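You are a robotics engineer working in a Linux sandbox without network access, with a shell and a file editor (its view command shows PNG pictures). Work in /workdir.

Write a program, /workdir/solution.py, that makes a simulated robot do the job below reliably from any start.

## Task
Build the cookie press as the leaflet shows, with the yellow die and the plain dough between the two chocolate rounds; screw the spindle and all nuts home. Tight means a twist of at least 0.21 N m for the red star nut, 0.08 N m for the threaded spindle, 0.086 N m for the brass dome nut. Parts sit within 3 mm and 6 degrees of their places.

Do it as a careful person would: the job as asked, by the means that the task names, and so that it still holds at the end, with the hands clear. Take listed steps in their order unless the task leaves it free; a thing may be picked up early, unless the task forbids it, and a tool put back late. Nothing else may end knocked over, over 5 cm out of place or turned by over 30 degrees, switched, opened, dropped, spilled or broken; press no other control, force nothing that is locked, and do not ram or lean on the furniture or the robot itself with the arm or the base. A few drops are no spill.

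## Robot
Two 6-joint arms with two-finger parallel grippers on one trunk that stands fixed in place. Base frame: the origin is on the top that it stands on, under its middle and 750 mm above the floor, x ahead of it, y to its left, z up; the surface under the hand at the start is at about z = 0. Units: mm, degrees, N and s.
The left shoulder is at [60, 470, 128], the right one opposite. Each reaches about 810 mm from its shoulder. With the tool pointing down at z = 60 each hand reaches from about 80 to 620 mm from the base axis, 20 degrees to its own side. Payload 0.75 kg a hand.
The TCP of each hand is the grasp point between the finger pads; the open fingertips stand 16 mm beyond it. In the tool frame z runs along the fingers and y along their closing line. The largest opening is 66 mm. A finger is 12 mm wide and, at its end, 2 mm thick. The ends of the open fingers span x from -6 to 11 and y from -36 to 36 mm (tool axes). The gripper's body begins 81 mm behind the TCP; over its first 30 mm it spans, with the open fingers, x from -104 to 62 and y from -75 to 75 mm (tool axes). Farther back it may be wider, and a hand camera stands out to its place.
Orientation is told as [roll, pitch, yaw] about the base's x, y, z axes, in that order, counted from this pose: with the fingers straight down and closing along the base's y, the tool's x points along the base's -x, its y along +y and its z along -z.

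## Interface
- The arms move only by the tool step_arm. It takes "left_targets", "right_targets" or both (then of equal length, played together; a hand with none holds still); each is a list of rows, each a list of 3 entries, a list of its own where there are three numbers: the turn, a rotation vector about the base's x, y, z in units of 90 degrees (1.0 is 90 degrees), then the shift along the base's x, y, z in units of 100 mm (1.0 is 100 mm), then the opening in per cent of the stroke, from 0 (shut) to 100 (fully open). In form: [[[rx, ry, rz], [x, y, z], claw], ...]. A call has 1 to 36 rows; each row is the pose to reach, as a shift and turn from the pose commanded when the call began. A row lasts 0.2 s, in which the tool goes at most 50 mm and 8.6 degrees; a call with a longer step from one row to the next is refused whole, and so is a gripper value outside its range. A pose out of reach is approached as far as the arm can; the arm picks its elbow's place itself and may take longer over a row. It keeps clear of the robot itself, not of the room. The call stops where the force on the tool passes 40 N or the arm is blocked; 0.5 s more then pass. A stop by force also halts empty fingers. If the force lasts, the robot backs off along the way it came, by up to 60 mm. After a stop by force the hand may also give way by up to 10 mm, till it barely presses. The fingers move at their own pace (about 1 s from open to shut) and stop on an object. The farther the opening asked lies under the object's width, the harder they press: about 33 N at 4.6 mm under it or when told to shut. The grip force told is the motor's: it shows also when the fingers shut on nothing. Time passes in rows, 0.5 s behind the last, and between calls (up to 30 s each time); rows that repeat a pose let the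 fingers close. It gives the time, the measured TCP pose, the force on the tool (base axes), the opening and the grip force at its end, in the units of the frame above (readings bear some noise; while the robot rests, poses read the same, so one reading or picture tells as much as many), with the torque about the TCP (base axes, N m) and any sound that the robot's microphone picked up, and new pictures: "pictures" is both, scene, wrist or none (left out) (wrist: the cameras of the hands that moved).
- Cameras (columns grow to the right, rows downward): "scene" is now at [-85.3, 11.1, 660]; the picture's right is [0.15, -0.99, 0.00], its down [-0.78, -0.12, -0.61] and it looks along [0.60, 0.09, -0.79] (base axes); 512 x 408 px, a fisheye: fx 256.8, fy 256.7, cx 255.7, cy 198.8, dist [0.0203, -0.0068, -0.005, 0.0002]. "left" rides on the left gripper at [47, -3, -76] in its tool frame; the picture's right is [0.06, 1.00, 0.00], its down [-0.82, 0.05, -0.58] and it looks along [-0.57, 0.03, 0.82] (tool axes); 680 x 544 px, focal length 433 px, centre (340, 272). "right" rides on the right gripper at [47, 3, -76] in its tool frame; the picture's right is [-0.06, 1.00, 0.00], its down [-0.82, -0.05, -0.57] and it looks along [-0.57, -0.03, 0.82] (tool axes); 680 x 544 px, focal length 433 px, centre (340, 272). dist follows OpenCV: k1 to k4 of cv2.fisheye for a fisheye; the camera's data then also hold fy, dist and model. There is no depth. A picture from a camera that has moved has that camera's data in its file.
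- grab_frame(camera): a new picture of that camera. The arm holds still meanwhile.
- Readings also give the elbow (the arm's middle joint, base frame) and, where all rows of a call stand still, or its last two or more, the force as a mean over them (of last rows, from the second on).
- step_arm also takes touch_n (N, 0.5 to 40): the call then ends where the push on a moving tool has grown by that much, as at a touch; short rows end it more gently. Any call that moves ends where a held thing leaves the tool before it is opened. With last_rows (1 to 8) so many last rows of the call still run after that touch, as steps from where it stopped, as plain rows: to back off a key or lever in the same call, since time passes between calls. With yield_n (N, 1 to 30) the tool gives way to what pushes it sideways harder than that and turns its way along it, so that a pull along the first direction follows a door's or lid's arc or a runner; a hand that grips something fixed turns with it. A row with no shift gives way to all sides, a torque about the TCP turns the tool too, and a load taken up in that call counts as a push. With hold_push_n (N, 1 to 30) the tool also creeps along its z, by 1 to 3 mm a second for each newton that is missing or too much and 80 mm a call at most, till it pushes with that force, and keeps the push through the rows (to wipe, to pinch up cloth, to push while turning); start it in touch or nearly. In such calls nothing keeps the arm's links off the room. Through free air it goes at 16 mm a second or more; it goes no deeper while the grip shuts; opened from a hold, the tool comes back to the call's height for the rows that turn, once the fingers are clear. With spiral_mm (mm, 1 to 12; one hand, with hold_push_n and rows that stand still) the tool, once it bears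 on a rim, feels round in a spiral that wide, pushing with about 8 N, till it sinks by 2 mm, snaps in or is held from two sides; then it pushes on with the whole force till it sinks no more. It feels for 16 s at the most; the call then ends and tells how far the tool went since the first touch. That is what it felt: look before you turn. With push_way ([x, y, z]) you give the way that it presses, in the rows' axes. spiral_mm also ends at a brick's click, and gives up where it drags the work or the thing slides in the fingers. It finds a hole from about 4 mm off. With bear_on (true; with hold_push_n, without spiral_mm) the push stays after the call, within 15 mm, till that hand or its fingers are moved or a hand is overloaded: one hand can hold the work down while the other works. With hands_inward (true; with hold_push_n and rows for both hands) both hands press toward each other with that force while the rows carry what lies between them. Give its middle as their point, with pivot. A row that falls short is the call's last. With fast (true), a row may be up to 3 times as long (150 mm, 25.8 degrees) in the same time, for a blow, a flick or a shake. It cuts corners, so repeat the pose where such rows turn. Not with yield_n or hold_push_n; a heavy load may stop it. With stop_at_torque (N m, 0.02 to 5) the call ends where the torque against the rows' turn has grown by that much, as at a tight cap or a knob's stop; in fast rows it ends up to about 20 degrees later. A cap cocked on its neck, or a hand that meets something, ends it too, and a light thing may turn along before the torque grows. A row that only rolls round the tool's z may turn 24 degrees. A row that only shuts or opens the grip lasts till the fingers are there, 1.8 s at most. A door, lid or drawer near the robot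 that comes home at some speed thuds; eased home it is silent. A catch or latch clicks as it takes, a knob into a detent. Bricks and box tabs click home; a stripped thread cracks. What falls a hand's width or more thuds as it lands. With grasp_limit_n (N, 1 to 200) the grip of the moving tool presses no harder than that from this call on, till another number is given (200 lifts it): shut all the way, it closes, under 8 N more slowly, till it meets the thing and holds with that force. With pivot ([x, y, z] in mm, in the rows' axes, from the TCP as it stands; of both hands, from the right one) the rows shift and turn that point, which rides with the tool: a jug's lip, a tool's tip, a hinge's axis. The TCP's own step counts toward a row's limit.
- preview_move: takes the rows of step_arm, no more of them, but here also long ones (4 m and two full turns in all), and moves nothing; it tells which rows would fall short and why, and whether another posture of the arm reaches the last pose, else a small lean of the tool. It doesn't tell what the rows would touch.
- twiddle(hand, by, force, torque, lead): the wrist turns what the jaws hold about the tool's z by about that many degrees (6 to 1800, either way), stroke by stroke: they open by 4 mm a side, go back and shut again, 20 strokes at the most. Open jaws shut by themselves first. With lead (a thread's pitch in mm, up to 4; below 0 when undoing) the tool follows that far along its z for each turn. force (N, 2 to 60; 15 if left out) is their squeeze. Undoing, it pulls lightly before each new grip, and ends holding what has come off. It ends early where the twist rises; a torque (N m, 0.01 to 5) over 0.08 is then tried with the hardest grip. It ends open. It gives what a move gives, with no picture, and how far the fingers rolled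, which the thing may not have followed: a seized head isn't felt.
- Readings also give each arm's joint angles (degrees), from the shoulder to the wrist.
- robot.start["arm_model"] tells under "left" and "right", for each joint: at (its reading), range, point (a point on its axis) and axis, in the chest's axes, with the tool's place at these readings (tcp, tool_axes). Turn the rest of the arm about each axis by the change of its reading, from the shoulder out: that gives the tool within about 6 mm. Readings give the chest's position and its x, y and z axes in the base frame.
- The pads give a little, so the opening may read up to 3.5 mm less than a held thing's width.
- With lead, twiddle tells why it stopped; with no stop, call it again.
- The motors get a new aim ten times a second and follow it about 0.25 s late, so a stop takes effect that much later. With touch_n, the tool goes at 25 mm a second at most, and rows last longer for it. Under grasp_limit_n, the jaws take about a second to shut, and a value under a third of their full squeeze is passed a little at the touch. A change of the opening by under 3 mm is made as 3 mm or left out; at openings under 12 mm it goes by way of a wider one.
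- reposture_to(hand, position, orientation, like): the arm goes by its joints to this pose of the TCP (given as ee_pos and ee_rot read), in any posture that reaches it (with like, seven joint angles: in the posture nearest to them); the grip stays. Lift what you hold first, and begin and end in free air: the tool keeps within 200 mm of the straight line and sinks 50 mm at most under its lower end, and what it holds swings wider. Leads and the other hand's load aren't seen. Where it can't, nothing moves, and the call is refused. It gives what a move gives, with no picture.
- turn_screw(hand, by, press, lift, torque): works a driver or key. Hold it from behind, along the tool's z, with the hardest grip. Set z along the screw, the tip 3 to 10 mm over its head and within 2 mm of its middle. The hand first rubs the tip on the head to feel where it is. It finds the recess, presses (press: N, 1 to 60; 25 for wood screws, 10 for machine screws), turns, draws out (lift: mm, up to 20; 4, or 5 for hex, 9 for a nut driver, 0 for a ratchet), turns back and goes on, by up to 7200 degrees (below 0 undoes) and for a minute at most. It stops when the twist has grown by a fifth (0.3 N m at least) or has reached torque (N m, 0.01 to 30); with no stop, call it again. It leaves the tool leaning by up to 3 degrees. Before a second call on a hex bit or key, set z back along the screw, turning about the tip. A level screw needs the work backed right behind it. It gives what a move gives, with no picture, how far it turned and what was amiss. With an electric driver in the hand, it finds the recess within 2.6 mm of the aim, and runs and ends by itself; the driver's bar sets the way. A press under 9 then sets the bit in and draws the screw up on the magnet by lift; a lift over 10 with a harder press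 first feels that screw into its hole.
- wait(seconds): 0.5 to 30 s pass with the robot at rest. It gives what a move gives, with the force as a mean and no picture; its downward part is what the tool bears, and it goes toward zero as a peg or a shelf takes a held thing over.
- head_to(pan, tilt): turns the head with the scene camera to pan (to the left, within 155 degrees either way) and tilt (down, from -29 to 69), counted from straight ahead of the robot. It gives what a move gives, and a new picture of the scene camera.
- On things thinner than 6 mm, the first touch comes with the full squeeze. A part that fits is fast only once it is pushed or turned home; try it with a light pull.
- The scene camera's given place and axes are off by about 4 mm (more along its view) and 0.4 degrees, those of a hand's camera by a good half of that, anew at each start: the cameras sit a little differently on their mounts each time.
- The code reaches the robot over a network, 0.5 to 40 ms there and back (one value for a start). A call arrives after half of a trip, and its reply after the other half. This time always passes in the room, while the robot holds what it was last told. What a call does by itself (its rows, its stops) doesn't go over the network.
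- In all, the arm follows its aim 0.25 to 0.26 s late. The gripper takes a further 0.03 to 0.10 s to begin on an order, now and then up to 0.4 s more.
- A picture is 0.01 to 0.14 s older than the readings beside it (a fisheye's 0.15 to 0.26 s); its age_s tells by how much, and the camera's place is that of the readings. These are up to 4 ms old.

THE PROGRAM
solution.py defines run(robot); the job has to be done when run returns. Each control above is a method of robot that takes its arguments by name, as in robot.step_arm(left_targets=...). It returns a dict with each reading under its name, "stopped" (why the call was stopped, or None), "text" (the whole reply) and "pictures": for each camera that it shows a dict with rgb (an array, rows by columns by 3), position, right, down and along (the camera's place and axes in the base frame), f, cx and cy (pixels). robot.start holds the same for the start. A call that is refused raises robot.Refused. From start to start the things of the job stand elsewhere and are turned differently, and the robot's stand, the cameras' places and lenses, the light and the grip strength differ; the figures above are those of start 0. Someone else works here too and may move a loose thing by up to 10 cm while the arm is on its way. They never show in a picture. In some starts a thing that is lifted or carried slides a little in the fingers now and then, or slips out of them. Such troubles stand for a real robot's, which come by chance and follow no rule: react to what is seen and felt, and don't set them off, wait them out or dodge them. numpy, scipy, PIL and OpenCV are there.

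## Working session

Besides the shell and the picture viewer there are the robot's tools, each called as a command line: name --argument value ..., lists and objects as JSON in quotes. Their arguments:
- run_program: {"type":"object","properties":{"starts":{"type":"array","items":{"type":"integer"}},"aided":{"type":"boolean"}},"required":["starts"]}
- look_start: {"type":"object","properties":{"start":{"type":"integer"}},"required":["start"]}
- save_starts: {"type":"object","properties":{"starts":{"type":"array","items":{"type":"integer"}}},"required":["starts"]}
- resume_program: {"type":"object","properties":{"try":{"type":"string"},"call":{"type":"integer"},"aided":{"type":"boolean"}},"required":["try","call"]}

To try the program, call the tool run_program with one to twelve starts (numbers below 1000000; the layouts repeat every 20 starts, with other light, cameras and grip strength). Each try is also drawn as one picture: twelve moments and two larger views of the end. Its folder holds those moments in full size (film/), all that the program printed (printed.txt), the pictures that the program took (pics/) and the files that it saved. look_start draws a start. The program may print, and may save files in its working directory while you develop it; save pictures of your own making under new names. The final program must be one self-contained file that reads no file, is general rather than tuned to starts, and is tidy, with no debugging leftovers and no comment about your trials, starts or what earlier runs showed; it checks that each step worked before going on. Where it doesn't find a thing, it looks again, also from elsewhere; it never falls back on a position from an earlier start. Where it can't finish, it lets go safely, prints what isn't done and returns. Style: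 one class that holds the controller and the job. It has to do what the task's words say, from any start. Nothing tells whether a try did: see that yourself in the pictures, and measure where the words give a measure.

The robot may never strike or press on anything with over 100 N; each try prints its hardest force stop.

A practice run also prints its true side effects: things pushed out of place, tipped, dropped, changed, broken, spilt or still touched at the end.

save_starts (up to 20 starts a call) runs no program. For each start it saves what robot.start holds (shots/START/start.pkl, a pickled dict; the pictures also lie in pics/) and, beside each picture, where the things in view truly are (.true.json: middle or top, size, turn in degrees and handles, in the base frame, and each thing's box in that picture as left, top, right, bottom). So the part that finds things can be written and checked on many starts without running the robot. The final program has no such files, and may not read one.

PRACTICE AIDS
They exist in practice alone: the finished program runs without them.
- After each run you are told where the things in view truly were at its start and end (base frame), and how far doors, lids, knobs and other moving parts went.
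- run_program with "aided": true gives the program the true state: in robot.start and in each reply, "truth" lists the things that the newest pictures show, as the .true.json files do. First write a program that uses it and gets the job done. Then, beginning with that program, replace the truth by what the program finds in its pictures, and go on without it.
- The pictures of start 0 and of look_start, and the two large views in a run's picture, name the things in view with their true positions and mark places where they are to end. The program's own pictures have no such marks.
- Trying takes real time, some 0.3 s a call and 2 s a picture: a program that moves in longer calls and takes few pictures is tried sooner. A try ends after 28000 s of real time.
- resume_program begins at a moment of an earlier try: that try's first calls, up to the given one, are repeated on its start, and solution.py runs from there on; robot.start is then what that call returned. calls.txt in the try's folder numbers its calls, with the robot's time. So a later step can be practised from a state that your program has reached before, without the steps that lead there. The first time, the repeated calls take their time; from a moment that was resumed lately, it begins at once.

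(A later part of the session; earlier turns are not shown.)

```bash
cd /workdir && cat src/00*.py src/10_geom.py src/15_body.py 2>/dev/null
```

```text
"""Builds the cookie press.

The arms are first calibrated on the leaflet with their hand cameras.  The base
is slid to where both arms reach it.  Then each part is found by its outline,
gripped, measured in the fingers, lined up with its seat by sight, set in by
feel, and looked at again.  Lengths are in mm and angles in degrees; a pose is
a 4 x 4 matrix in the base frame unless its name says otherwise.
"""
from itertools import combinations, product
from types import SimpleNamespace as Record

import cv2
import numpy as np
from scipy import sparse
from scipy.sparse.csgraph import connected_components, dijkstra

# ---------------------------------------------------------------- geometry

X, Y, Z = np.eye(3)
DOWN = np.diag([-1.0, 1.0, -1.0])


def norm(v):
    return np.linalg.norm(v, axis=-1)


def unit(v):
    return v / np.maximum(norm(v), 1e-9)[..., None]


def turn(vector):
    """The rotation matrix of a rotation vector."""
    return cv2.Rodrigues(np.radians(np.asarray(vector, float)))[0]


def turn_of(matrix):
    """The rotation vector of a rotation matrix or pose."""
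    return np.degrees(cv2.Rodrigues(np.ascontiguousarray(matrix[:3, :3]))[0].ravel())


def swing(a, b):
    """The least rotation that takes direction a to direction b."""
    return turn(unit(np.cross(a, b)) * angle(a, b))


def angle(a, b):
    return np.degrees(np.arccos(np.clip(unit(a) @ unit(b), -1, 1)))


def heading(v):
    return np.degrees(np.arctan2(v[1], v[0]))


def wrap(degrees, period=360):
    return (degrees + period / 2) % period - period / 2


def pose(position=(0, 0, 0), rotation=np.eye(3)):
    result = np.eye(4)
    result[:3, :3], result[:3, 3] = rotation, position
    return result


def tool_pose(position, roll=0, pitch=0, yaw=0):
    return pose(position, turn(Z * yaw) @ turn(Y * pitch) @ turn(X * roll) @ DOWN)


def inverse(at):
    return pose(-at[:3, :3].T @ at[:3, 3], at[:3, :3].T)


def carry(at, points):
    return np.asarray(points) @ at[:3, :3].T + at[:3, 3]


def moved(at, shift=(0, 0, 0), rotation=np.eye(3)):
    """A pose shifted, and turned about its own origin, in the outer axes."""
    return pose(at[:3, 3] + shift, rotation @ at[:3, :3])


def offset(at, origin):
    """The shift and rotation vector that move origin to at."""
    return np.r_[at[:3, 3] - origin[:3, 3], turn_of(at[:3, :3] @ origin[:3, :3].T)]


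def stepped(at, step):
    """A pose moved by an offset."""
    return moved(at, step[:3], turn(step[3:]))


def backed(tool, distance):
    return tool @ pose(-Z * distance)


def spun(at, degrees):
    """A pose turned about its own z."""
    return at @ pose(rotation=turn(Z * degrees))


def blend(a, b, share):
    return stepped(a, offset(b, a) * share)


# -------------------------------------------------------------- kinematics

HANDS = ("left", "right")
SIDE = {"left": 1, "right": -1}
SHOULDER = {hand: np.array([60.0, 470.0 * SIDE[hand], 128.0]) for hand in HANDS}
JOINT_AXES = np.array([Z, Y, Y, X, Y, X])
LINKS = np.array([[0, 0, 0], [59.55, 0, 300], [200, 0, 0], [100, 0, 0], [0, 0, 0], [199.7, 0, 0]])
FLANGE = np.array([[0.0, 0, 1], [0, 1, 0], [-1, 0, 0]])
JOINT_LOW = np.array([-150, -60, -56, -168, 14, -168])
JOINT_HIGH = np.array([150, 66, 70, 168, 122, 168])
FRICTION_PLAY = np.array([0.22, 0.45, 0.45, 0.08, 0.1, 0.12])


def chain(hand, joints, shoulder_error=np.zeros(6)):
    """The tool's pose, and a point on and the direction of each joint's axis."""
    point, rotation, points, axes = SHOULDER[hand] + shoulder_error[:3], turn(shoulder_error[3:]), [], []
    for axis, link, joint in zip(JOINT_AXES, LINKS, joints):
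        points.append(point)
        axes.append(rotation @ axis)
        rotation = rotation @ turn(axis * joint)
        point = point + rotation @ link
    return pose(point, rotation @ FLANGE), np.array(points), np.array(axes)


def joints_for(hand, tool):
    """Elbow-up joint angles for a tool pose; a stretched arm if it is too far."""
    wrist = tool[:3, 3] - tool[:3, 2] * LINKS[5, 0] - SHOULDER[hand]
    upper, fore = norm(LINKS[1]), LINKS[2, 0] + LINKS[3, 0]
    crook = np.arctan2(LINKS[1, 0], LINKS[1, 2])
    bend = np.arccos(np.clip((wrist @ wrist - upper ** 2 - fore ** 2) / (2 * upper * fore), -1, 1))
    lean = (np.arctan2(norm(wrist[:2]), wrist[2]) - crook
            - np.arctan2(fore * np.sin(bend), upper + fore * np.cos(bend)))
    arm = [heading(wrist), np.degrees(lean), np.degrees(bend + crook) - 90]
    rest = (turn(Z * arm[0]) @ turn(Y * (arm[1] + arm[2]))).T @ tool[:3, :3] @ FLANGE.T
    return np.r_[arm, np.degrees([np.arctan2(rest[1, 0], -rest[2, 0]), np.arccos(np.clip(rest[0, 0], -1, 1)),
                                  np.arctan2(rest[0, 1], rest[0, 2])])]


def joint_room(joints):
    """How far the nearest joint is from the end of its usable range."""
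    return min((joints - JOINT_LOW).min(), (JOINT_HIGH - joints).min())


def weight_torques(hand, joints):
    """Rough torques (N m) that the arm's own weight puts on its joints."""
    tool, points, axes = chain(hand, joints)
    masses = ((0.8, 0.3 * points[1] + 0.7 * points[2], 2), (0.35, points[2:4].mean(0), 3),
              (0.4, points[3:5].mean(0), 4), (0.75, carry(tool, [-12, 0, -115]), 6))
    torques = np.zeros(6)
    for mass, middle, count in masses:
        lever = middle - points[:count]
        torques[:count] += 0.00981 * mass * (axes[:count, 1] * lever[:, 0] - axes[:count, 0] * lever[:, 1])
    return torques


def joint_errors(arm, joints):
    """What the joints truly stand beyond their readings: offsets and sag."""
    return arm.errors[:6] + arm.errors[6:12] * weight_torques(arm.hand, joints)


def true_chain(arm, joints):
    return chain(arm.hand, joints + joint_errors(arm, joints), arm.errors[18:])


def readings_for(arm, tool):
    """The joint readings at which the tool truly has this pose."""
    shoulder = pose(SHOULDER[arm.hand])
    joints = joints_for(arm.hand, shoulder @ inverse(stepped(shoulder, arm.errors[18:])) @ tool)
    return joints - joint_errors(arm, joints - joint_errors(arm, joints))


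def mount_error(arm):
    return pose(arm.errors[12:15], turn(arm.errors[15:18]))


# --------------------------------------------------------------- clearance
# The hand and its load are convex bodies in the tool frame; all else is points.

FINGER = np.array([*product((-4, 8), (0, 2), [16]), *product((-29, 30), (4, 26), (-45, -56))], float)
FACES = unit(np.array([*(d for d in product((-1, 0, 1), repeat=3) if any(d)),
                       (61, 0, 22), (-61, 0, 25), (0, 61, 24), (0, -61, 24)], float))
HAND_BOXES = (((-20, 20), (-62, 62), (-77, -55)), ((-19, 19), (-75, 75), (-100, -77)),
              ((-110, -38), (-22, 22), (-137, -98)), ((-40, 14), (-25, 25), (-135, -88)),
              ((14, 62), (-13, 13), (-104, -74)), ((-38, 38), (-20, 20), (-235, -135)),
              ((-24, 24), (-38, 38), (-235, -135)))
FOREARM_RADIUS = 38
JOINT_LEVERS = np.array([8.0, 8.0, 6.0, 3.5, 3.5, 1.8])


def finger_corners(opening, sign):
    return (FINGER + Y * opening / 2) * [1, sign, 1]


def hand_body(opening, load=None):
    """The hand at this opening, with the points of what it holds."""
    bodies = [finger_corners(opening, 1), finger_corners(opening, -1)]
    bodies += [np.array(list(product(*box)), float) for box in HAND_BOXES] + ([] if load is None else [load])
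    return Record(limits=np.array([(body @ FACES.T).max(0) for body in bodies], np.float32),
                  corners=np.vstack(bodies))


def hand_gap(body, tool, points, enough=25.0):
    """The least distance of the points from the hand, counted up to `enough`."""
    local = carry(inverse(tool), points)
    local = local[((local > body.corners.min(0) - enough) & (local < body.corners.max(0) + enough)).all(1)]
    heights = (FACES @ local.T).astype(np.float32)
    return (heights - body.limits[:, :, None]).max(1).min(initial=enough)


def arm_gap(arm, body, joints, points, enough=25.0):
    """The least distance of hand and forearm from the points and the table."""
    tool, knots, _ = true_chain(arm, joints)
    run, local = knots[4] - knots[2], points[points[:, 2] > knots[4, 2] - FOREARM_RADIUS - enough] - knots[2]
    forearm = norm(local - np.outer(np.clip(local @ run / (run @ run), 0, 1), run)).min(initial=1e3)
    return min(hand_gap(body, tool, points, enough), forearm - FOREARM_RADIUS, carry(tool, body.corners)[:, 2].min())


def grid(xs, ys, zs):
    return np.array(list(product(xs, ys, zs)), float)


def robot_points():
    """The mast and the arms' pedestals."""
    mast = grid((-40, 0, 45), (-42, -21, 0, 21, 42), range(0, 61, 15))
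    pole = grid((-10, 22), (-20, 0, 20), range(60, 520, 18))
    ring = grid(range(-105, 106, 21), range(-105, 106, 21), (10, 45, 80))
    ring = ring[np.abs(norm(ring[:, :2]) - 95) < 14]
    return np.vstack([mast, pole] + [ring + SHOULDER[hand] * [1, 1, 0] for hand in HANDS])


def route(arm, body, goal, points, margin, dice):
    """Joint stations that lead to goal clear of the points (a lazy roadmap), or None."""
    ends = np.array([arm.joints, goal])
    nodes = list(ends)
    shifts = [(share, Z * rise) for share in (0, 1) for rise in (30, 60, 100, 150, 200)]
    shifts += zip(np.clip(dice.uniform(-0.3, 1.3, 150), 0, 1), dice.normal(Z * 70, 70, (150, 3)))
    for share, shift in shifts:
        tool = moved(true_chain(arm, ends[0] + share * (goal - ends[0]))[0], shift)
        nodes.append(np.clip(readings_for(arm, tool), JOINT_LOW, JOINT_HIGH))
    end_gaps = np.array([arm_gap(arm, body, joints, points) for joints in ends])

    def clear(joints):
        needed = (0.8 * end_gaps - 0.5 + 0.008 * margin * norm((joints - ends) * JOINT_LEVERS)).min()
        return arm_gap(arm, body, joints, points) > min(margin, needed)

    nodes = np.array(nodes[:2] + [joints for joints in nodes[2:] if clear(joints)])
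    lengths, checked = norm((nodes[:, None] - nodes) * JOINT_LEVERS) + 40, set()
    for _ in range(600):
        onward = dijkstra(lengths, indices=1, return_predecessors=True)[1]
        if onward[0] < 0:
            break
        way = [0]
        while way[-1] != 1:
            way.append(onward[way[-1]])
        for a, b in zip(way, way[1:]):
            between = np.linspace(nodes[a], nodes[b], int(lengths[a, b] / 7))[1:-1]
            if (a, b) not in checked and not all(map(clear, dice.permutation(between))):
                lengths[a, b] = lengths[b, a] = 0
                break
            checked.add((a, b))
        else:
            return nodes[way[1:]]
    return None
```

```bash
cd /workdir && cat src/20_parts.py src/25_catalogue.py
```

```text
# ------------------------------------------------------------------- parts
# A part's origin is the middle of its underside, and its z is up as fitted.


def solid(outline, bottom, top, x=0.0, holes=(), rounding=(0.8, 0.8), crests=()):
    """An upright cylinder (a radius) or convex prism (corners); holes are (x, y, radius), crests a thread's heights."""
    return Record(outline=outline, bottom=bottom, top=top, centre=np.array([x, 0.0]),
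                  holes=holes, rounding=rounding, crests=crests, round=np.isscalar(outline))


def oblong(length, width):
    return np.array([[1, 1], [-1, 1], [-1, -1], [1, -1]]) * [length / 2, width / 2]


def circle(radius, count, phase=0.0):
    angles = np.radians(phase) + np.arange(count) * 2 * np.pi / count
    return radius * np.c_[np.cos(angles), np.sin(angles)]


def bore(radius):
    return [(0.0, 0.0, radius)]


def at_height(points, z):
    return np.c_[points, np.broadcast_to(z, len(points))]


def sides(corners):
    """The start, run and outward normal of each side of a polygon."""
    run = np.roll(corners, -1, 0) - corners
    return corners, run, unit(run[:, ::-1] * [1, -1])


def edge_table(solids, spacing):
    """Points along all edges: place, the two faces' normals and the edge's rounding."""
    rows = []

    def add(points, first, second, rounding):
        rows.append(np.c_[points, first + 0 * points, second + 0 * points, np.full(len(points), rounding)])

    for s in solids:
        rims = []
        for x, y, radius, outward in ([(*s.centre, s.outline, 1)] if s.round else []) + [(*h, -1) for h in s.holes]:
            ring = circle(1, max(12, int(2 * np.pi * radius / spacing)))
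            rims.append((ring * radius + [x, y], ring * outward))
        if not s.round:
            corners, runs, normals = sides(s.outline)
            heights = np.arange(s.bottom + s.rounding[0] + spacing / 2, s.top - s.rounding[1], spacing)
            for corner, run, normal, before in zip(corners, runs, normals, np.roll(normals, 1, 0)):
                shares = np.linspace(0, 1, int(norm(run) / spacing) + 2)[1:-1, None]
                rims.append((corner + shares * run, normal + 0 * shares))
                add(np.r_[corner, 0] + np.outer(heights, Z), np.r_[normal, 0], np.r_[before, 0], s.rounding[1])
        for points, normals in rims:
            add(at_height(points, s.bottom), at_height(normals, 0), -Z, s.rounding[0])
            add(at_height(points, s.top), at_height(normals, 0), Z, s.rounding[1])
            for z in s.crests:
                add(at_height(points, z), unit(at_height(normals, 0.3)), unit(at_height(normals, -0.3)), 0)
    return np.vstack(rows)


def flank_table(solids, spacing):
    """Points along the axes of all cylinders, with their radii."""
    return np.array([[*s.centre, z, s.outline] for s in solids if s.round
                     for z in np.arange(s.bottom + s.rounding[0] + spacing / 2, s.top - s.rounding[1], spacing)]
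                    ).reshape(-1, 4)


def shape(colour, solids, spacing=3.0, repeat=0, clarity=0.85, tilts=(0, 25, 90, 180)):
    """A kind of thing.

    repeat is the turn about its z after which it is the same again (0 if it is round), clarity
    the evidence that good pictures give of it, and tilts are those at which it can come to lie.
    """
    edges, flanks = edge_table(solids, spacing), flank_table(solids, spacing)
    skin = [edges[:, :3]] + [at_height(circle(r, max(6, int(r))) + [x, y], z) for x, y, z, r in flanks[::2]]
    skin = np.vstack(skin)
    return Record(solids=solids, edges=edges, flanks=flanks, skin=skin, height=skin[:, 2].max(),
                  radius=norm(skin[:, :2]).max(), colour=colour, repeat=repeat, clarity=clarity, tilts=tilts)


POST_X, POST_TOP, COLLAR_TOP = 64.0, 202.0, 52.0


def post(x):
    return [solid(9, 14, COLLAR_TOP, x, rounding=(0, 0.6)), solid(5, COLLAR_TOP, 174, x, rounding=(0, 1)),
            solid(4, 174, POST_TOP, x, rounding=(0, 1.5))]


def plate(width, thickness, holes=()):
    return solid(oblong(158, width), 0, thickness, rounding=(0.2, 0.2),
                 holes=[*holes, (POST_X, 0, 5.8), (-POST_X, 0, 5.8)])


FORMS = {
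    "base": shape("teal", [solid(oblong(180, 115), 0, 14, rounding=(2.5, 2.5)), *post(POST_X), *post(-POST_X),
                           solid(33.2, 14, 16.3, holes=bore(31), rounding=(0, 0.8))], repeat=180, tilts=[0]),
    "cradle": shape("teal", [plate(58, 10, bore(23.5))], repeat=180, tilts=[0]),
    "bridge": shape("teal", [plate(32, 14), solid(12.9, 14, 20, holes=bore(7), rounding=(0, 1.2))],
                    repeat=180, tilts=[0]),
    "cup": shape("brass", [solid(22.5, 0, 13, holes=bore(18)), solid(28, 9, 30, holes=bore(23.9), rounding=(1.5, 1.5))]),
    "hand grip": shape("black", [solid(29, 0, 12, holes=bore(23.5), rounding=(2, 2)), solid(11, 0, 12, holes=bore(4.8))],
                       2.5, clarity=0.75),
    "yellow die": shape("yellow", [solid(22.5, 0, 9)]),
    "red die": shape("red", [solid(22.5, 0, 9)]),
    "blue die": shape("blue", [solid(22.5, 0, 9)]),
    "dish": shape("steel", [solid(29, 0, 16, holes=bore(26.7), rounding=(3, 0.8)), solid(26.7, 0, 2.5, rounding=(0, 0))]),
    "chocolate dough": shape("brown", [solid(18, 0, 22, rounding=(2.4, 2.4))]),
    "plain dough": shape("cream", [solid(18, 0, 22, rounding=(2.4, 2.4))]),
    "star nut": shape("red", [solid(circle(16.3, 6), 3, 17, holes=bore(4.4), rounding=(0.3, 0.3)),
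                              solid(9, 0, 3, holes=bore(4.4), rounding=(0.3, 0))], 2, repeat=60),
    "piston": shape("white", [solid(19, 0, 10.5, rounding=(1.3, 1.3)), solid(7, 10.5, 26, rounding=(0, 1.2))], 2.5),
    "dome nut": shape("brass", [solid(12.8, 0, 16), solid(10.6, 12, 22, rounding=(0, 6.5))], 2, clarity=0.8),
    "spacer": shape("steel", [solid(9, 0, 110, holes=bore(5.7), rounding=(1, 1))], 2.5, clarity=0.8, tilts=[0, 90]),
    "barrel": shape("clear", [solid(22.5, 0, 80, holes=bore(19.8), rounding=(0.3, 0.3))], clarity=0.72, tilts=[0, 90]),
    "holder": shape("wood", [solid(14, 0, 24, holes=bore(7.3), rounding=(0, 1.5))], 2, clarity=0.72, tilts=[0]),
    "spindle": shape("steel", [solid(5.6, 0, 48, rounding=(1.5, 0), crests=np.arange(5.4, 46, 4)),
                               solid(circle(14.6, 8, 22.5), 48, 63, rounding=(0.5, 0.5)),
                               solid(4, 63, 86, rounding=(0, 1))], 2, repeat=45, clarity=0.5, tilts=[90, 0]),
}


def grasp(width, floor, force=200, step=15, x=0, lift=50):
    """How a part is held: its width there, the fingertips' height on it and the squeeze.

    step is the turn between the ways to hold it, x is the place along it,
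    and lift is how far it is first drawn straight up.
    """
    return Record(width=width, floor=floor, force=force, step=step, x=x, lift=lift)


GRASPS = {
    "base": grasp(18, 32), "dish": grasp(58, 5), "cradle": grasp(58, 1.8, step=180, x=8),
    "yellow die": grasp(45, 3.5), "cup": grasp(56, 15), "barrel": grasp(45, 55, force=15),
    "chocolate dough": grasp(36, 8, force=4), "plain dough": grasp(36, 8, force=4), "piston": grasp(14, 13),
    "spacer": grasp(18, 88, lift=70), "bridge": grasp(32, 2.5, step=180), "star nut": grasp(28, 5, step=60),
    "spindle": grasp(27, 49, step=45), "hand grip": grasp(58, 2), "dome nut": grasp(25.6, 3)}


def seating(part, onto, height, entry, x=0.0, fall=0.0, thread=None):
    """A part's place on another.

    It enters `entry` above that place and is let go `fall` above it, where the
    hand can go no deeper.  thread is a screw's pitch and the twist to give it.
    """
    return Record(part=part, onto=onto, place=pose((x, 0, height)), entry=entry, fall=fall, thread=thread)


LEAFLET = (
    seating("dish", "base", 14, 2.5), seating("cradle", "base", COLLAR_TOP, 150, fall=39),
    seating("yellow die", "cup", 13, 17, fall=14.5), seating("cup", "cradle", 1, 9), seating("barrel", "cup", 22, 8),
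    seating("chocolate dough 1", "barrel", 0, 80, fall=74), seating("plain dough", "barrel", 22, 58, fall=52),
    seating("chocolate dough 2", "barrel", 44, 36, fall=30), seating("piston", "barrel", 66, 14, fall=2),
    seating("spacer 1", "base", 62, 140, POST_X), seating("spacer 2", "base", 62, 140, -POST_X),
    seating("bridge", "base", 172, 30),
    seating("star nut 1", "base", 186, 16, POST_X, thread=(2, 0.3)),
    seating("star nut 2", "base", 186, 16, -POST_X, thread=(2, 0.3)),
    seating("spindle", "bridge", -5, 25, thread=(4, 0.12)), seating("hand grip", "spindle", 63, 23),
    seating("dome nut", "spindle", 75, 11, thread=(2, 0.12)))
STAND = seating("spindle", "holder", 0, 24)


def grip_pose(hold, pitch, pad=3.0):
    """The tool's pose in the frame of the part that it grips; pad is the part's place across the fingers."""
    lean = np.radians(abs(pitch))
    depth = 3 + 8 * np.sin(lean) ** 2
    height = hold.floor + depth * np.cos(lean) + 6 * np.sin(lean)
    return tool_pose((hold.x, 0, height), pitch=pitch) @ pose((-pad, 0, depth - 16))
```

```bash
cd /workdir && cat src/30_vision.py src/35_search.py
```

```text
# ------------------------------------------------------------------ vision

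# Ranges of hue (degrees), saturation and value (per cent).
COLOURS = {"teal": ((160, 202), (18, 100), (10, 120)), "red": ((-15, 16), (42, 100), (15, 120)),
           "blue": ((202, 245), (35, 100), (15, 120)), "yellow": ((36, 60), (45, 100), (35, 120)),
           "brass": ((32, 68), (40, 100), (12, 120)), "cream": ((35, 62), (20, 50), (36, 120)),
           "brown": ((5, 40), (26, 70), (5, 48)), "wood": ((20, 40), (28, 68), (25, 120)),
           "white": ((-60, 300), (0, 17), (45, 120)), "black": ((-60, 300), (0, 32), (0, 44)),
           "steel": ((-60, 300), (0, 55), (22, 120)), "clear": ((-60, 300), (0, 100), (0, 120)),
           "board or mat": ((15, 170), (14, 100), (12, 120)), "cloth": ((35, 170), (56, 100), (10, 120))}


def project(view, points):
    local = (points - view.camera[:3, 3]) @ view.camera[:3, :3]
    return local[..., :2] / np.maximum(local[..., 2:], 1.0) * view.focal + view.centre


def rays(view, pixels):
    return at_height((pixels - view.centre) / view.focal, 1) @ view.camera[:3, :3].T


def sample(image, pixels):
    """Bilinear values at a two-dimensional array of pixels; zero outside."""
    return cv2.remap(image, pixels.astype(np.float32), None, cv2.INTER_LINEAR)


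def hidden(solids, eye, points):
    """Which points are behind the solids, as seen from eye (all in the solids' frame)."""
    ray = eye - points
    length = norm(ray)
    ray = ray / length[:, None] + 1e-9
    flat = (ray[:, :2] ** 2).sum(1)

    def through(centre, radius):
        start = points[:, :2] - centre
        middle = -(start * ray[:, :2]).sum(1) / flat
        half = np.sqrt(np.maximum(middle ** 2 - ((start ** 2).sum(1) - radius ** 2) / flat, 0))
        return middle - half, middle + half

    result = np.zeros(len(points), bool)
    for s in solids:
        if s.round:
            enter, leave = through(s.centre, s.outline)
        else:
            corners, _, normals = sides(s.outline)
            rate = ray[:, :2] @ normals.T
            cross = ((corners * normals).sum(1) - points[:, :2] @ normals.T) / rate
            enter, leave = np.where(rate < 0, cross, -1e9).max(1), np.where(rate > 0, cross, 1e9).min(1)
        low, high = (s.bottom - points[:, 2]) / ray[:, 2], (s.top - points[:, 2]) / ray[:, 2]
        enter = np.maximum(np.maximum(enter, np.minimum(low, high)), 1.0 + max(s.rounding))
        leave = np.minimum(np.minimum(leave, np.maximum(low, high)), length)
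        inside = leave > enter
        for x, y, radius in s.holes:
            first, last = through([x, y], radius + 0.3)
            inside &= (first > enter) | (last < leave)
        result |= inside
    return result


def contour(form, eye):
    """Points, tangents and outward directions of the edges that face eye, and which are outline."""
    place, first, second, rounding = np.split(form.edges, [3, 6, 9], 1)
    sight = eye - place
    facing = ((first * sight).sum(1) > 0).astype(int) + ((second * sight).sum(1) > 0)
    place, first, second, rounding, sight, outline = (
        a[facing > 0] for a in (place, first, second, rounding, sight, facing == 1))
    tangent, between = unit(np.cross(first, second)), first + second
    outward = unit(np.cross(tangent, sight))
    outward *= np.sign((outward * between).sum(1))[:, None]
    core = place - rounding * between / (1 + (first * second).sum(1))[:, None]
    points = core + rounding * np.where(outline[:, None], outward, unit(between))
    parts = [(points, tangent, outward, outline)]
    flanks = form.flanks[norm(eye[:2] - form.flanks[:, :2]) > form.flanks[:, 3] + 1]
    sight = eye[:2] - flanks[:, :2]
    for sign in (1, -1):
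        bearing = np.arctan2(sight[:, 1], sight[:, 0]) + sign * np.arccos(flanks[:, 3] / norm(sight))
        outward = at_height(np.c_[np.cos(bearing), np.sin(bearing)], 0)
        parts.append((flanks[:, :3] + flanks[:, 3:] * outward, Z + 0 * outward, outward, np.ones(len(flanks), bool)))
    return [np.concatenate(column) for column in zip(*parts)]


def uncovered(eye, points, others):
    """Which points no other thing hides from eye."""
    seen = np.ones(len(points), bool)
    middle = points.mean(0)
    spread = norm(points - middle).max()
    for form, at in others:
        gap = norm(np.cross(middle_of(form, at) - eye, unit(middle - eye)))
        if form.colour != "clear" and gap < spread + np.hypot(form.radius, form.height / 2):
            back = inverse(at)
            seen &= ~hidden(form.solids, carry(back, eye), carry(back, points))
    return seen


def in_sight(view, points, others):
    """Which points lie in the picture, clear of the fingers and of other things."""
    return (sample(view.free, project(view, points)[None])[0] > 0) & uncovered(view.camera[:3, 3], points, others)


def visible_edges(view, form, at, others=()):
    eye = carry(inverse(at), view.camera[:3, 3])
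    points, tangent, outward, outline = contour(form, eye)
    if form.colour != "clear":
        bare = ~hidden(form.solids, eye, points)
        points, tangent, outward, outline = points[bare], tangent[bare], outward[bare], outline[bare]
    seen = in_sight(view, carry(at, points), others)
    pixels, ahead, aside = (project(view, carry(at, p[seen])) for p in (points, points + tangent, points + outward))
    normal = unit(ahead - pixels)[:, ::-1] * [1, -1]
    normal *= np.where(((aside - pixels) * normal).sum(1) < 0, -1, 1)[:, None]
    return Record(points=carry(at, points[seen]), pixels=pixels, normal=normal, outline=outline[seen],
                  weight=norm(ahead - pixels) / np.maximum(norm(aside - pixels), 1e-6), share=seen.mean())


def edge_profiles(view, edges, reach, clear):
    """Edge strength (0 to 1) across each edge point, at half-pixel steps within reach."""
    steps = np.arange(-reach - 3, reach + 3.1, 0.5)
    across = edges.pixels[:, None] + edges.normal[:, None] * steps[:, None]
    along = edges.normal[:, None, ::-1] * [1, -1]
    values = np.mean([sample(view.lab, across + along * k) for k in ((-4, -2, 0, 2, 4) if clear else (-1.5, 0, 1.5))], 0)
    sharp = values[:, 8:-4] - values[:, 4:-8] - 0.2 * (values[:, 12:] - values[:, :-12])
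    strength = norm(sharp)
    return steps[6:-6], strength / (strength + (2.0 if clear else 5.0))


def covariance(slack, axes=np.eye(3)):
    """The covariance of an offset with these standard deviations along and about the axes."""
    both = np.kron(np.eye(2), axes[:3, :3])
    return slack if np.ndim(slack) == 2 else both @ np.diag(np.square(slack)) @ both.T


def fit(views, form, at, prior, slack, others=(), reaches=(7, 4, 3, 2, 2)):
    """The pose near `at` whose edges lie on those in the pictures.

    slack tells how far the pose may stray from prior: a standard deviation for
    each part of offset(), or their covariance.
    """
    stiffness = np.linalg.inv(covariance(slack))
    for reach in reaches:
        matrix, pull = stiffness.copy(), -stiffness @ offset(at, prior)
        for view in views:
            edges = visible_edges(view, form, at, others)
            if len(edges.points) < 6:
                continue
            steps, strength = edge_profiles(view, edges, reach + 1, form.colour == "clear")
            before, here, after = strength[:, :-2], strength[:, 1:-1], strength[:, 2:]
            merit = here ** 2 * ((here >= before) & (here >= after)) * np.exp(-(steps[1:-1] / reach) ** 2)
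            pick = np.arange(len(merit)), merit.argmax(1)
            curve = np.minimum((before + after - 2 * here)[pick], -1e-6)
            miss = steps[1:-1][pick[1]] + 0.25 * (before - after)[pick] / curve
            local = carry(inverse(view.camera), edges.points)
            rate = np.c_[edges.normal, -(edges.normal * local[:, :2]).sum(1) / local[:, 2]]
            rate = rate * view.focal / local[:, 2:] @ view.camera[:3, :3].T
            rate = np.c_[rate, np.radians(np.cross(edges.points - at[:3, 3], rate))]
            weight = merit[pick] * edges.weight * np.where(edges.outline, 1.0, 0.4) / (0.8 * reach) ** 2
            matrix += rate.T @ (rate * weight[:, None])
            pull += rate.T @ (miss * weight)
        at = stepped(at, np.linalg.solve(matrix, pull))
    return at


def evidence(views, form, at, others=()):
    """How well (0 to 1) the pictures show this form's edges and colour at this pose."""
    found, expected, tinted, rim = 0.0, 15.0, 0.0, 1.0
    for view in views:
        edges = visible_edges(view, form, at, others)
        if len(edges.points) < 6:
            continue
        steps, strength = edge_profiles(view, edges, 1.5, form.colour == "clear")
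        grain = sample(view.grain, (edges.pixels + edges.normal * steps[strength.argmax(1), None])[None])[0]
        doubled = (edges.normal @ [1, 1j]) ** 2
        aligned = np.clip((grain[:, 0] * doubled.real + grain[:, 1] * doubled.imag - 0.4) / 0.4, 0, 1)
        weight = edges.weight * np.where(edges.outline, 1.0, 0.5)
        found += weight @ (aligned * np.minimum(strength.max(1) / 0.6, 1))
        expected += weight.sum()
        inside = (edges.pixels - 2.5 * edges.normal)[edges.outline].round().astype(int)
        tinted += has_colour(view.hsv[inside[:, 1], inside[:, 0]], form.colour).sum()
        rim += len(inside)
    return found / expected * min(1, tinted / rim / 0.45)


def has_colour(hsv, colour):
    low, high = np.transpose(COLOURS[colour])
    return ((hsv >= low) & (hsv <= high)).all(-1)


def develop(view):
    """Gives a view its true camera pose, its colours, its edges and the mask of what the fingers leave free."""
    arm = view.arm
    view.tool = true_chain(arm, view.joints)[0]
    view.camera = view.tool @ mount_error(arm) @ view.mount
    rgb = (view.rgb / (255 * arm.cast)).astype(np.float32)
    view.lab = cv2.cvtColor(rgb, cv2.COLOR_RGB2Lab)
    hsv = cv2.cvtColor(cv2.GaussianBlur(rgb, (0, 0), 0.8), cv2.COLOR_RGB2HSV)
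    view.hsv = np.dstack([(hsv[..., 0] + 60) % 360 - 60, 100 * hsv[..., 1:]]).astype(np.int16)
    smooth = cv2.GaussianBlur(view.lab, (0, 0), 0.8)
    slope = cv2.Scharr(smooth, -1, 1, 0, scale=1 / 16) + 1j * cv2.Scharr(smooth, -1, 0, 1, scale=1 / 16)
    doubled = (slope ** 2).sum(2)
    tensor = cv2.GaussianBlur(np.dstack([doubled.real, doubled.imag, np.abs(doubled)]), (0, 0), 1.0)
    view.grain = tensor[..., :2] / (tensor[..., 2:] + 1e-6)
    contrast = np.sqrt(tensor[::2, ::2, 2])
    ridges = np.clip((view.grain[::2, ::2] @ circle(1, 8).T - 0.3) / 0.5, 0, 1) * (contrast ** 2 / (contrast ** 2 + 9))[..., None]
    view.ridges = (255 * ridges).astype(np.uint8)
    free = np.ones(view.rgb.shape[:2], np.uint8)
    for sign in (1, -1):
        corners = project(view, carry(view.tool, finger_corners(view.width, sign)))
        cv2.fillConvexPoly(free, cv2.convexHull(corners.astype(np.int32)), 0)
    view.free = cv2.erode(free, np.ones((13, 13)), borderValue=0)


def hide(view, form, at):
    """Masks out of a view what a thing covers."""
    if form.colour != "clear":
        pixels = grid(range(0, view.free.shape[0], 4), range(0, view.free.shape[1], 4), [0])[:, 1::-1]
        eye, back = view.camera[:3, 3], inverse(at)
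        covered = hidden(form.solids, carry(back, eye), carry(back, eye + 500 * rays(view, pixels)))
        bare = np.ones_like(view.free)
        bare[::4, ::4] = ~covered.reshape(bare[::4, ::4].shape)
        view.free = view.free * cv2.erode(bare, np.ones((13, 13)))


def colour_cast(views):
    """A camera's tint, given that most of the room is grey or white."""
    pixels = np.vstack([view.rgb[::8, ::8][view.free[::8, ::8] > 0] for view in views]).astype(float)
    pixels = pixels[(pixels.min(1) > 40) & (pixels.max(1) < 250)]
    return np.median(pixels / pixels.mean(1)[:, None], 0)


# ------------------------------------------------------------------ search

SUPPORTS = (0.0, 10.0)
TILE = 48
TILE_OFFSETS = grid(range(-26, 27, 2), range(-26, 27, 2), (-5, 0, 5))


def middle_of(form, at):
    return carry(at, Z * form.height / 2)


def lowest(form, at):
    return carry(at, form.skin)[:, 2].min()


def overlaps(form, at, others):
    """Whether a thing at this pose would reach into another."""
    core = carry(at, np.vstack([form.skin[::5] * 0.8 + Z * form.height * 0.1, Z * form.height / 2]))
    for other, place in others:
        local = carry(inverse(place), core)
        for s in other.solids:
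            flat = local[(local[:, 2] > s.bottom + 1) & (local[:, 2] < s.top - 1), :2] - s.centre
            if s.round:
                inside = norm(flat) < s.outline - 1
            else:
                corners, _, normals = sides(s.outline)
                inside = (flat @ normals.T < (corners * normals).sum(1) - 1).all(1)
            for x, y, radius in s.holes:
                inside &= norm(flat - [x, y]) > radius + 1
            if inside.any():
                return True
    return False


def best_views(views, form, at, count):
    """The views that show most of a thing from nearest."""
    points = carry(at, form.skin[::max(1, len(form.skin) // 40)])
    shares = np.array([sample(view.free, project(view, points)[None]).mean() for view in views])
    worth = shares ** 2 / [max(norm(view.camera[:3, 3] - points.mean(0)), 150) for view in views]
    return [views[index] for index in np.argsort(-worth)[:count] if shares[index] > 0.35]


def resting_turns(form, tilt):
    """Rotations, spaced finely enough for matching, of a thing that lies at this tilt."""
    def spaced(span, lever):
        return np.linspace(0, span, max(1, int(np.ceil(span * lever / 400))), endpoint=False)

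    lever = np.hypot(form.height / 2, form.radius / 2) * abs(np.sin(np.radians(tilt))) * 1.1
    spins = [0] if tilt == 90 else spaced(form.repeat, form.radius)
    return [turn(Z * way) @ turn(Y * tilt) @ turn(Z * spin) for way in spaced(360, lever) for spin in spins]


def matches(views, form, tiles, rotations):
    """For each tile and rotation, the best place for the form's outline, best first."""
    windows, hits = {}, []
    for view in views:
        tint = cv2.dilate(has_colour(view.hsv[::2, ::2], form.colour).astype(np.uint8), np.ones((5, 5)))
        ridges = cv2.blur(cv2.dilate(view.ridges * tint[..., None], np.ones((3, 3))), (3, 3))
        windows[id(view)] = np.pad(ridges.transpose(2, 0, 1), ((0, 0), (60, 60), (60, 60))), tint
    for tile in tiles:
        chosen = best_views(views, form, pose(tile), 3)
        patch = tile + TILE_OFFSETS[::7] * max(1, form.radius / 30) + Z * min(form.height / 2, 12)
        tinted = [sample(windows[id(view)][1], project(view, patch)[None] / 2).mean() for view in chosen]
        if len(chosen) < min(2, len(views)) or np.mean(tinted) < 0.06:
            continue
        for rotation in rotations:
            at = pose(tile - rotation @ Z * form.height / 2, rotation)
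            at = moved(at, Z * (5 - lowest(form, at)))
            total, count = 0.0, 20
            for view in chosen:
                edges = visible_edges(view, form, at)
                use = np.flatnonzero(edges.weight > 0.3)
                use = use[::1 + len(use) // 110]
                if len(use) < 6:
                    continue
                anchor = np.median(edges.points, 0)
                shifts = (project(view, anchor + TILE_OFFSETS) - project(view, anchor)) / 2
                half = int(min(np.abs(shifts).max() + 1, 60))
                column, row = (edges.pixels[use] / 2).round().astype(int).T + 60 - half
                way = np.round(np.arctan2(*edges.normal[use].T[::-1]) * 8 / np.pi).astype(int) % 8
                stack = np.lib.stride_tricks.sliding_window_view(windows[id(view)][0], (2 * half + 1,) * 2, (1, 2))
                total += sample(stack[way, row, column].sum(0, np.uint16), shifts[None] + half)[0] / 255
                count += len(use)
            if count > 20:
                hits.append((total.max() / count, moved(at, TILE_OFFSETS[total.argmax()])))
    return sorted(hits, key=lambda hit: -hit[0])


def at_rest(views, form, at, others):
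    """The evidence for and the pose of a loose thing that lies near `at`; it is level unless seen to lean."""
    views = best_views(views, form, at, 5)
    leaning = fit(views, form, at, at, [5, 5, 3, 8, 8, 8], others)
    axis = leaning[:3, 2]
    level_axis = Z * np.sign(axis[2]) if abs(axis[2]) > 0.7 else unit(axis * [1, 1, 0])
    middle = pose(Z * form.height / 2)
    level = moved(leaning @ middle, rotation=swing(axis, level_axis)) @ inverse(middle)
    level = moved(level, Z * min(np.subtract(SUPPORTS, lowest(form, level)), key=abs))
    level = fit(views, form, level, level, [5, 5, 0.7, 0.05, 0.05, 8], others)
    scores = evidence(views, form, level, others), evidence(views, form, leaning, others)
    return (scores[1], leaning) if scores[1] > scores[0] + 0.05 else (scores[0], level)


def candidates(views, form, tiles, tilt, others, count=6):
    """Evidence and pose of the likeliest places of a form on these tiles."""
    picked = []
    for _, at in matches(views, form, tiles, resting_turns(form, tilt)):
        near = sum(norm(middle_of(form, at) - middle_of(form, place)) < 12 for place in picked)
        if len(picked) < count and near < 2 and not overlaps(form, at, others):
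            picked.append(at)
    found = [at_rest(views, form, at, others) for at in picked]
    return sorted((hit for hit in found if not overlaps(form, hit[1], others)), key=lambda hit: -hit[0])


def polish(views, form, at, near, far, others, dice, tries=16):
    """The evidence for and the pose of a thing expected at `at`.

    It is fitted within the slack `near`; fits from random starts within `far`
    take its place only if they are clearly better.
    """
    best = fit(views, form, at, at, near, others)
    score = evidence(views, form, best, others)
    bar = score + 0.04
    for step in dice.multivariate_normal(np.zeros(6), covariance(far), tries):
        start = stepped(at, step)
        place = fit(views, form, start, start, far, others, reaches=(16, 10, 6, 4, 3, 2, 2))
        found = evidence(views, form, place, others)
        if found > bar:
            best, score, bar = place, found, found
    return score, best


def leaflet_points(spots, dice):
    """Points all over the leaflet, which is the plane that holds most of the spots."""
    spots = spots[(spots[:, 2] > 30) & (spots[:, 0] < 720)]
    trios = spots[dice.integers(len(spots), size=(100, 3))]
    normals = unit(np.cross(trios[:, 1] - trios[:, 0], trios[:, 2] - trios[:, 0]) + 1e-6)
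    close = np.abs(spots @ normals.T - (trios[:, 0] * normals).sum(1)) < 4
    spots = spots[close[:, close.sum(0).argmax()]]
    plane = np.linalg.lstsq(at_height(spots[:, 1:], 1), spots[:, 0], rcond=None)[0]
    points = grid([0], np.arange(spots[:, 1].min() - 30, spots[:, 1].max() + 40, 12), range(0, 310, 12))
    points[:, 0] = at_height(points[:, 1:], 1) @ plane
    return points


def coloured_points(views, colour, height):
    """The points at this height that have this colour in nearly all views."""
    points = grid(range(150, 620, 7), range(-640, 760, 7), [height])
    votes = np.zeros((2, len(points)))
    for view in views:
        mask = np.dstack([view.free, view.free * has_colour(view.hsv, colour)])
        votes += sample(mask, project(view, points)[None])[0].T
    return points[(votes[0] > 1) & (votes[1] > 0.8 * votes[0])]
```

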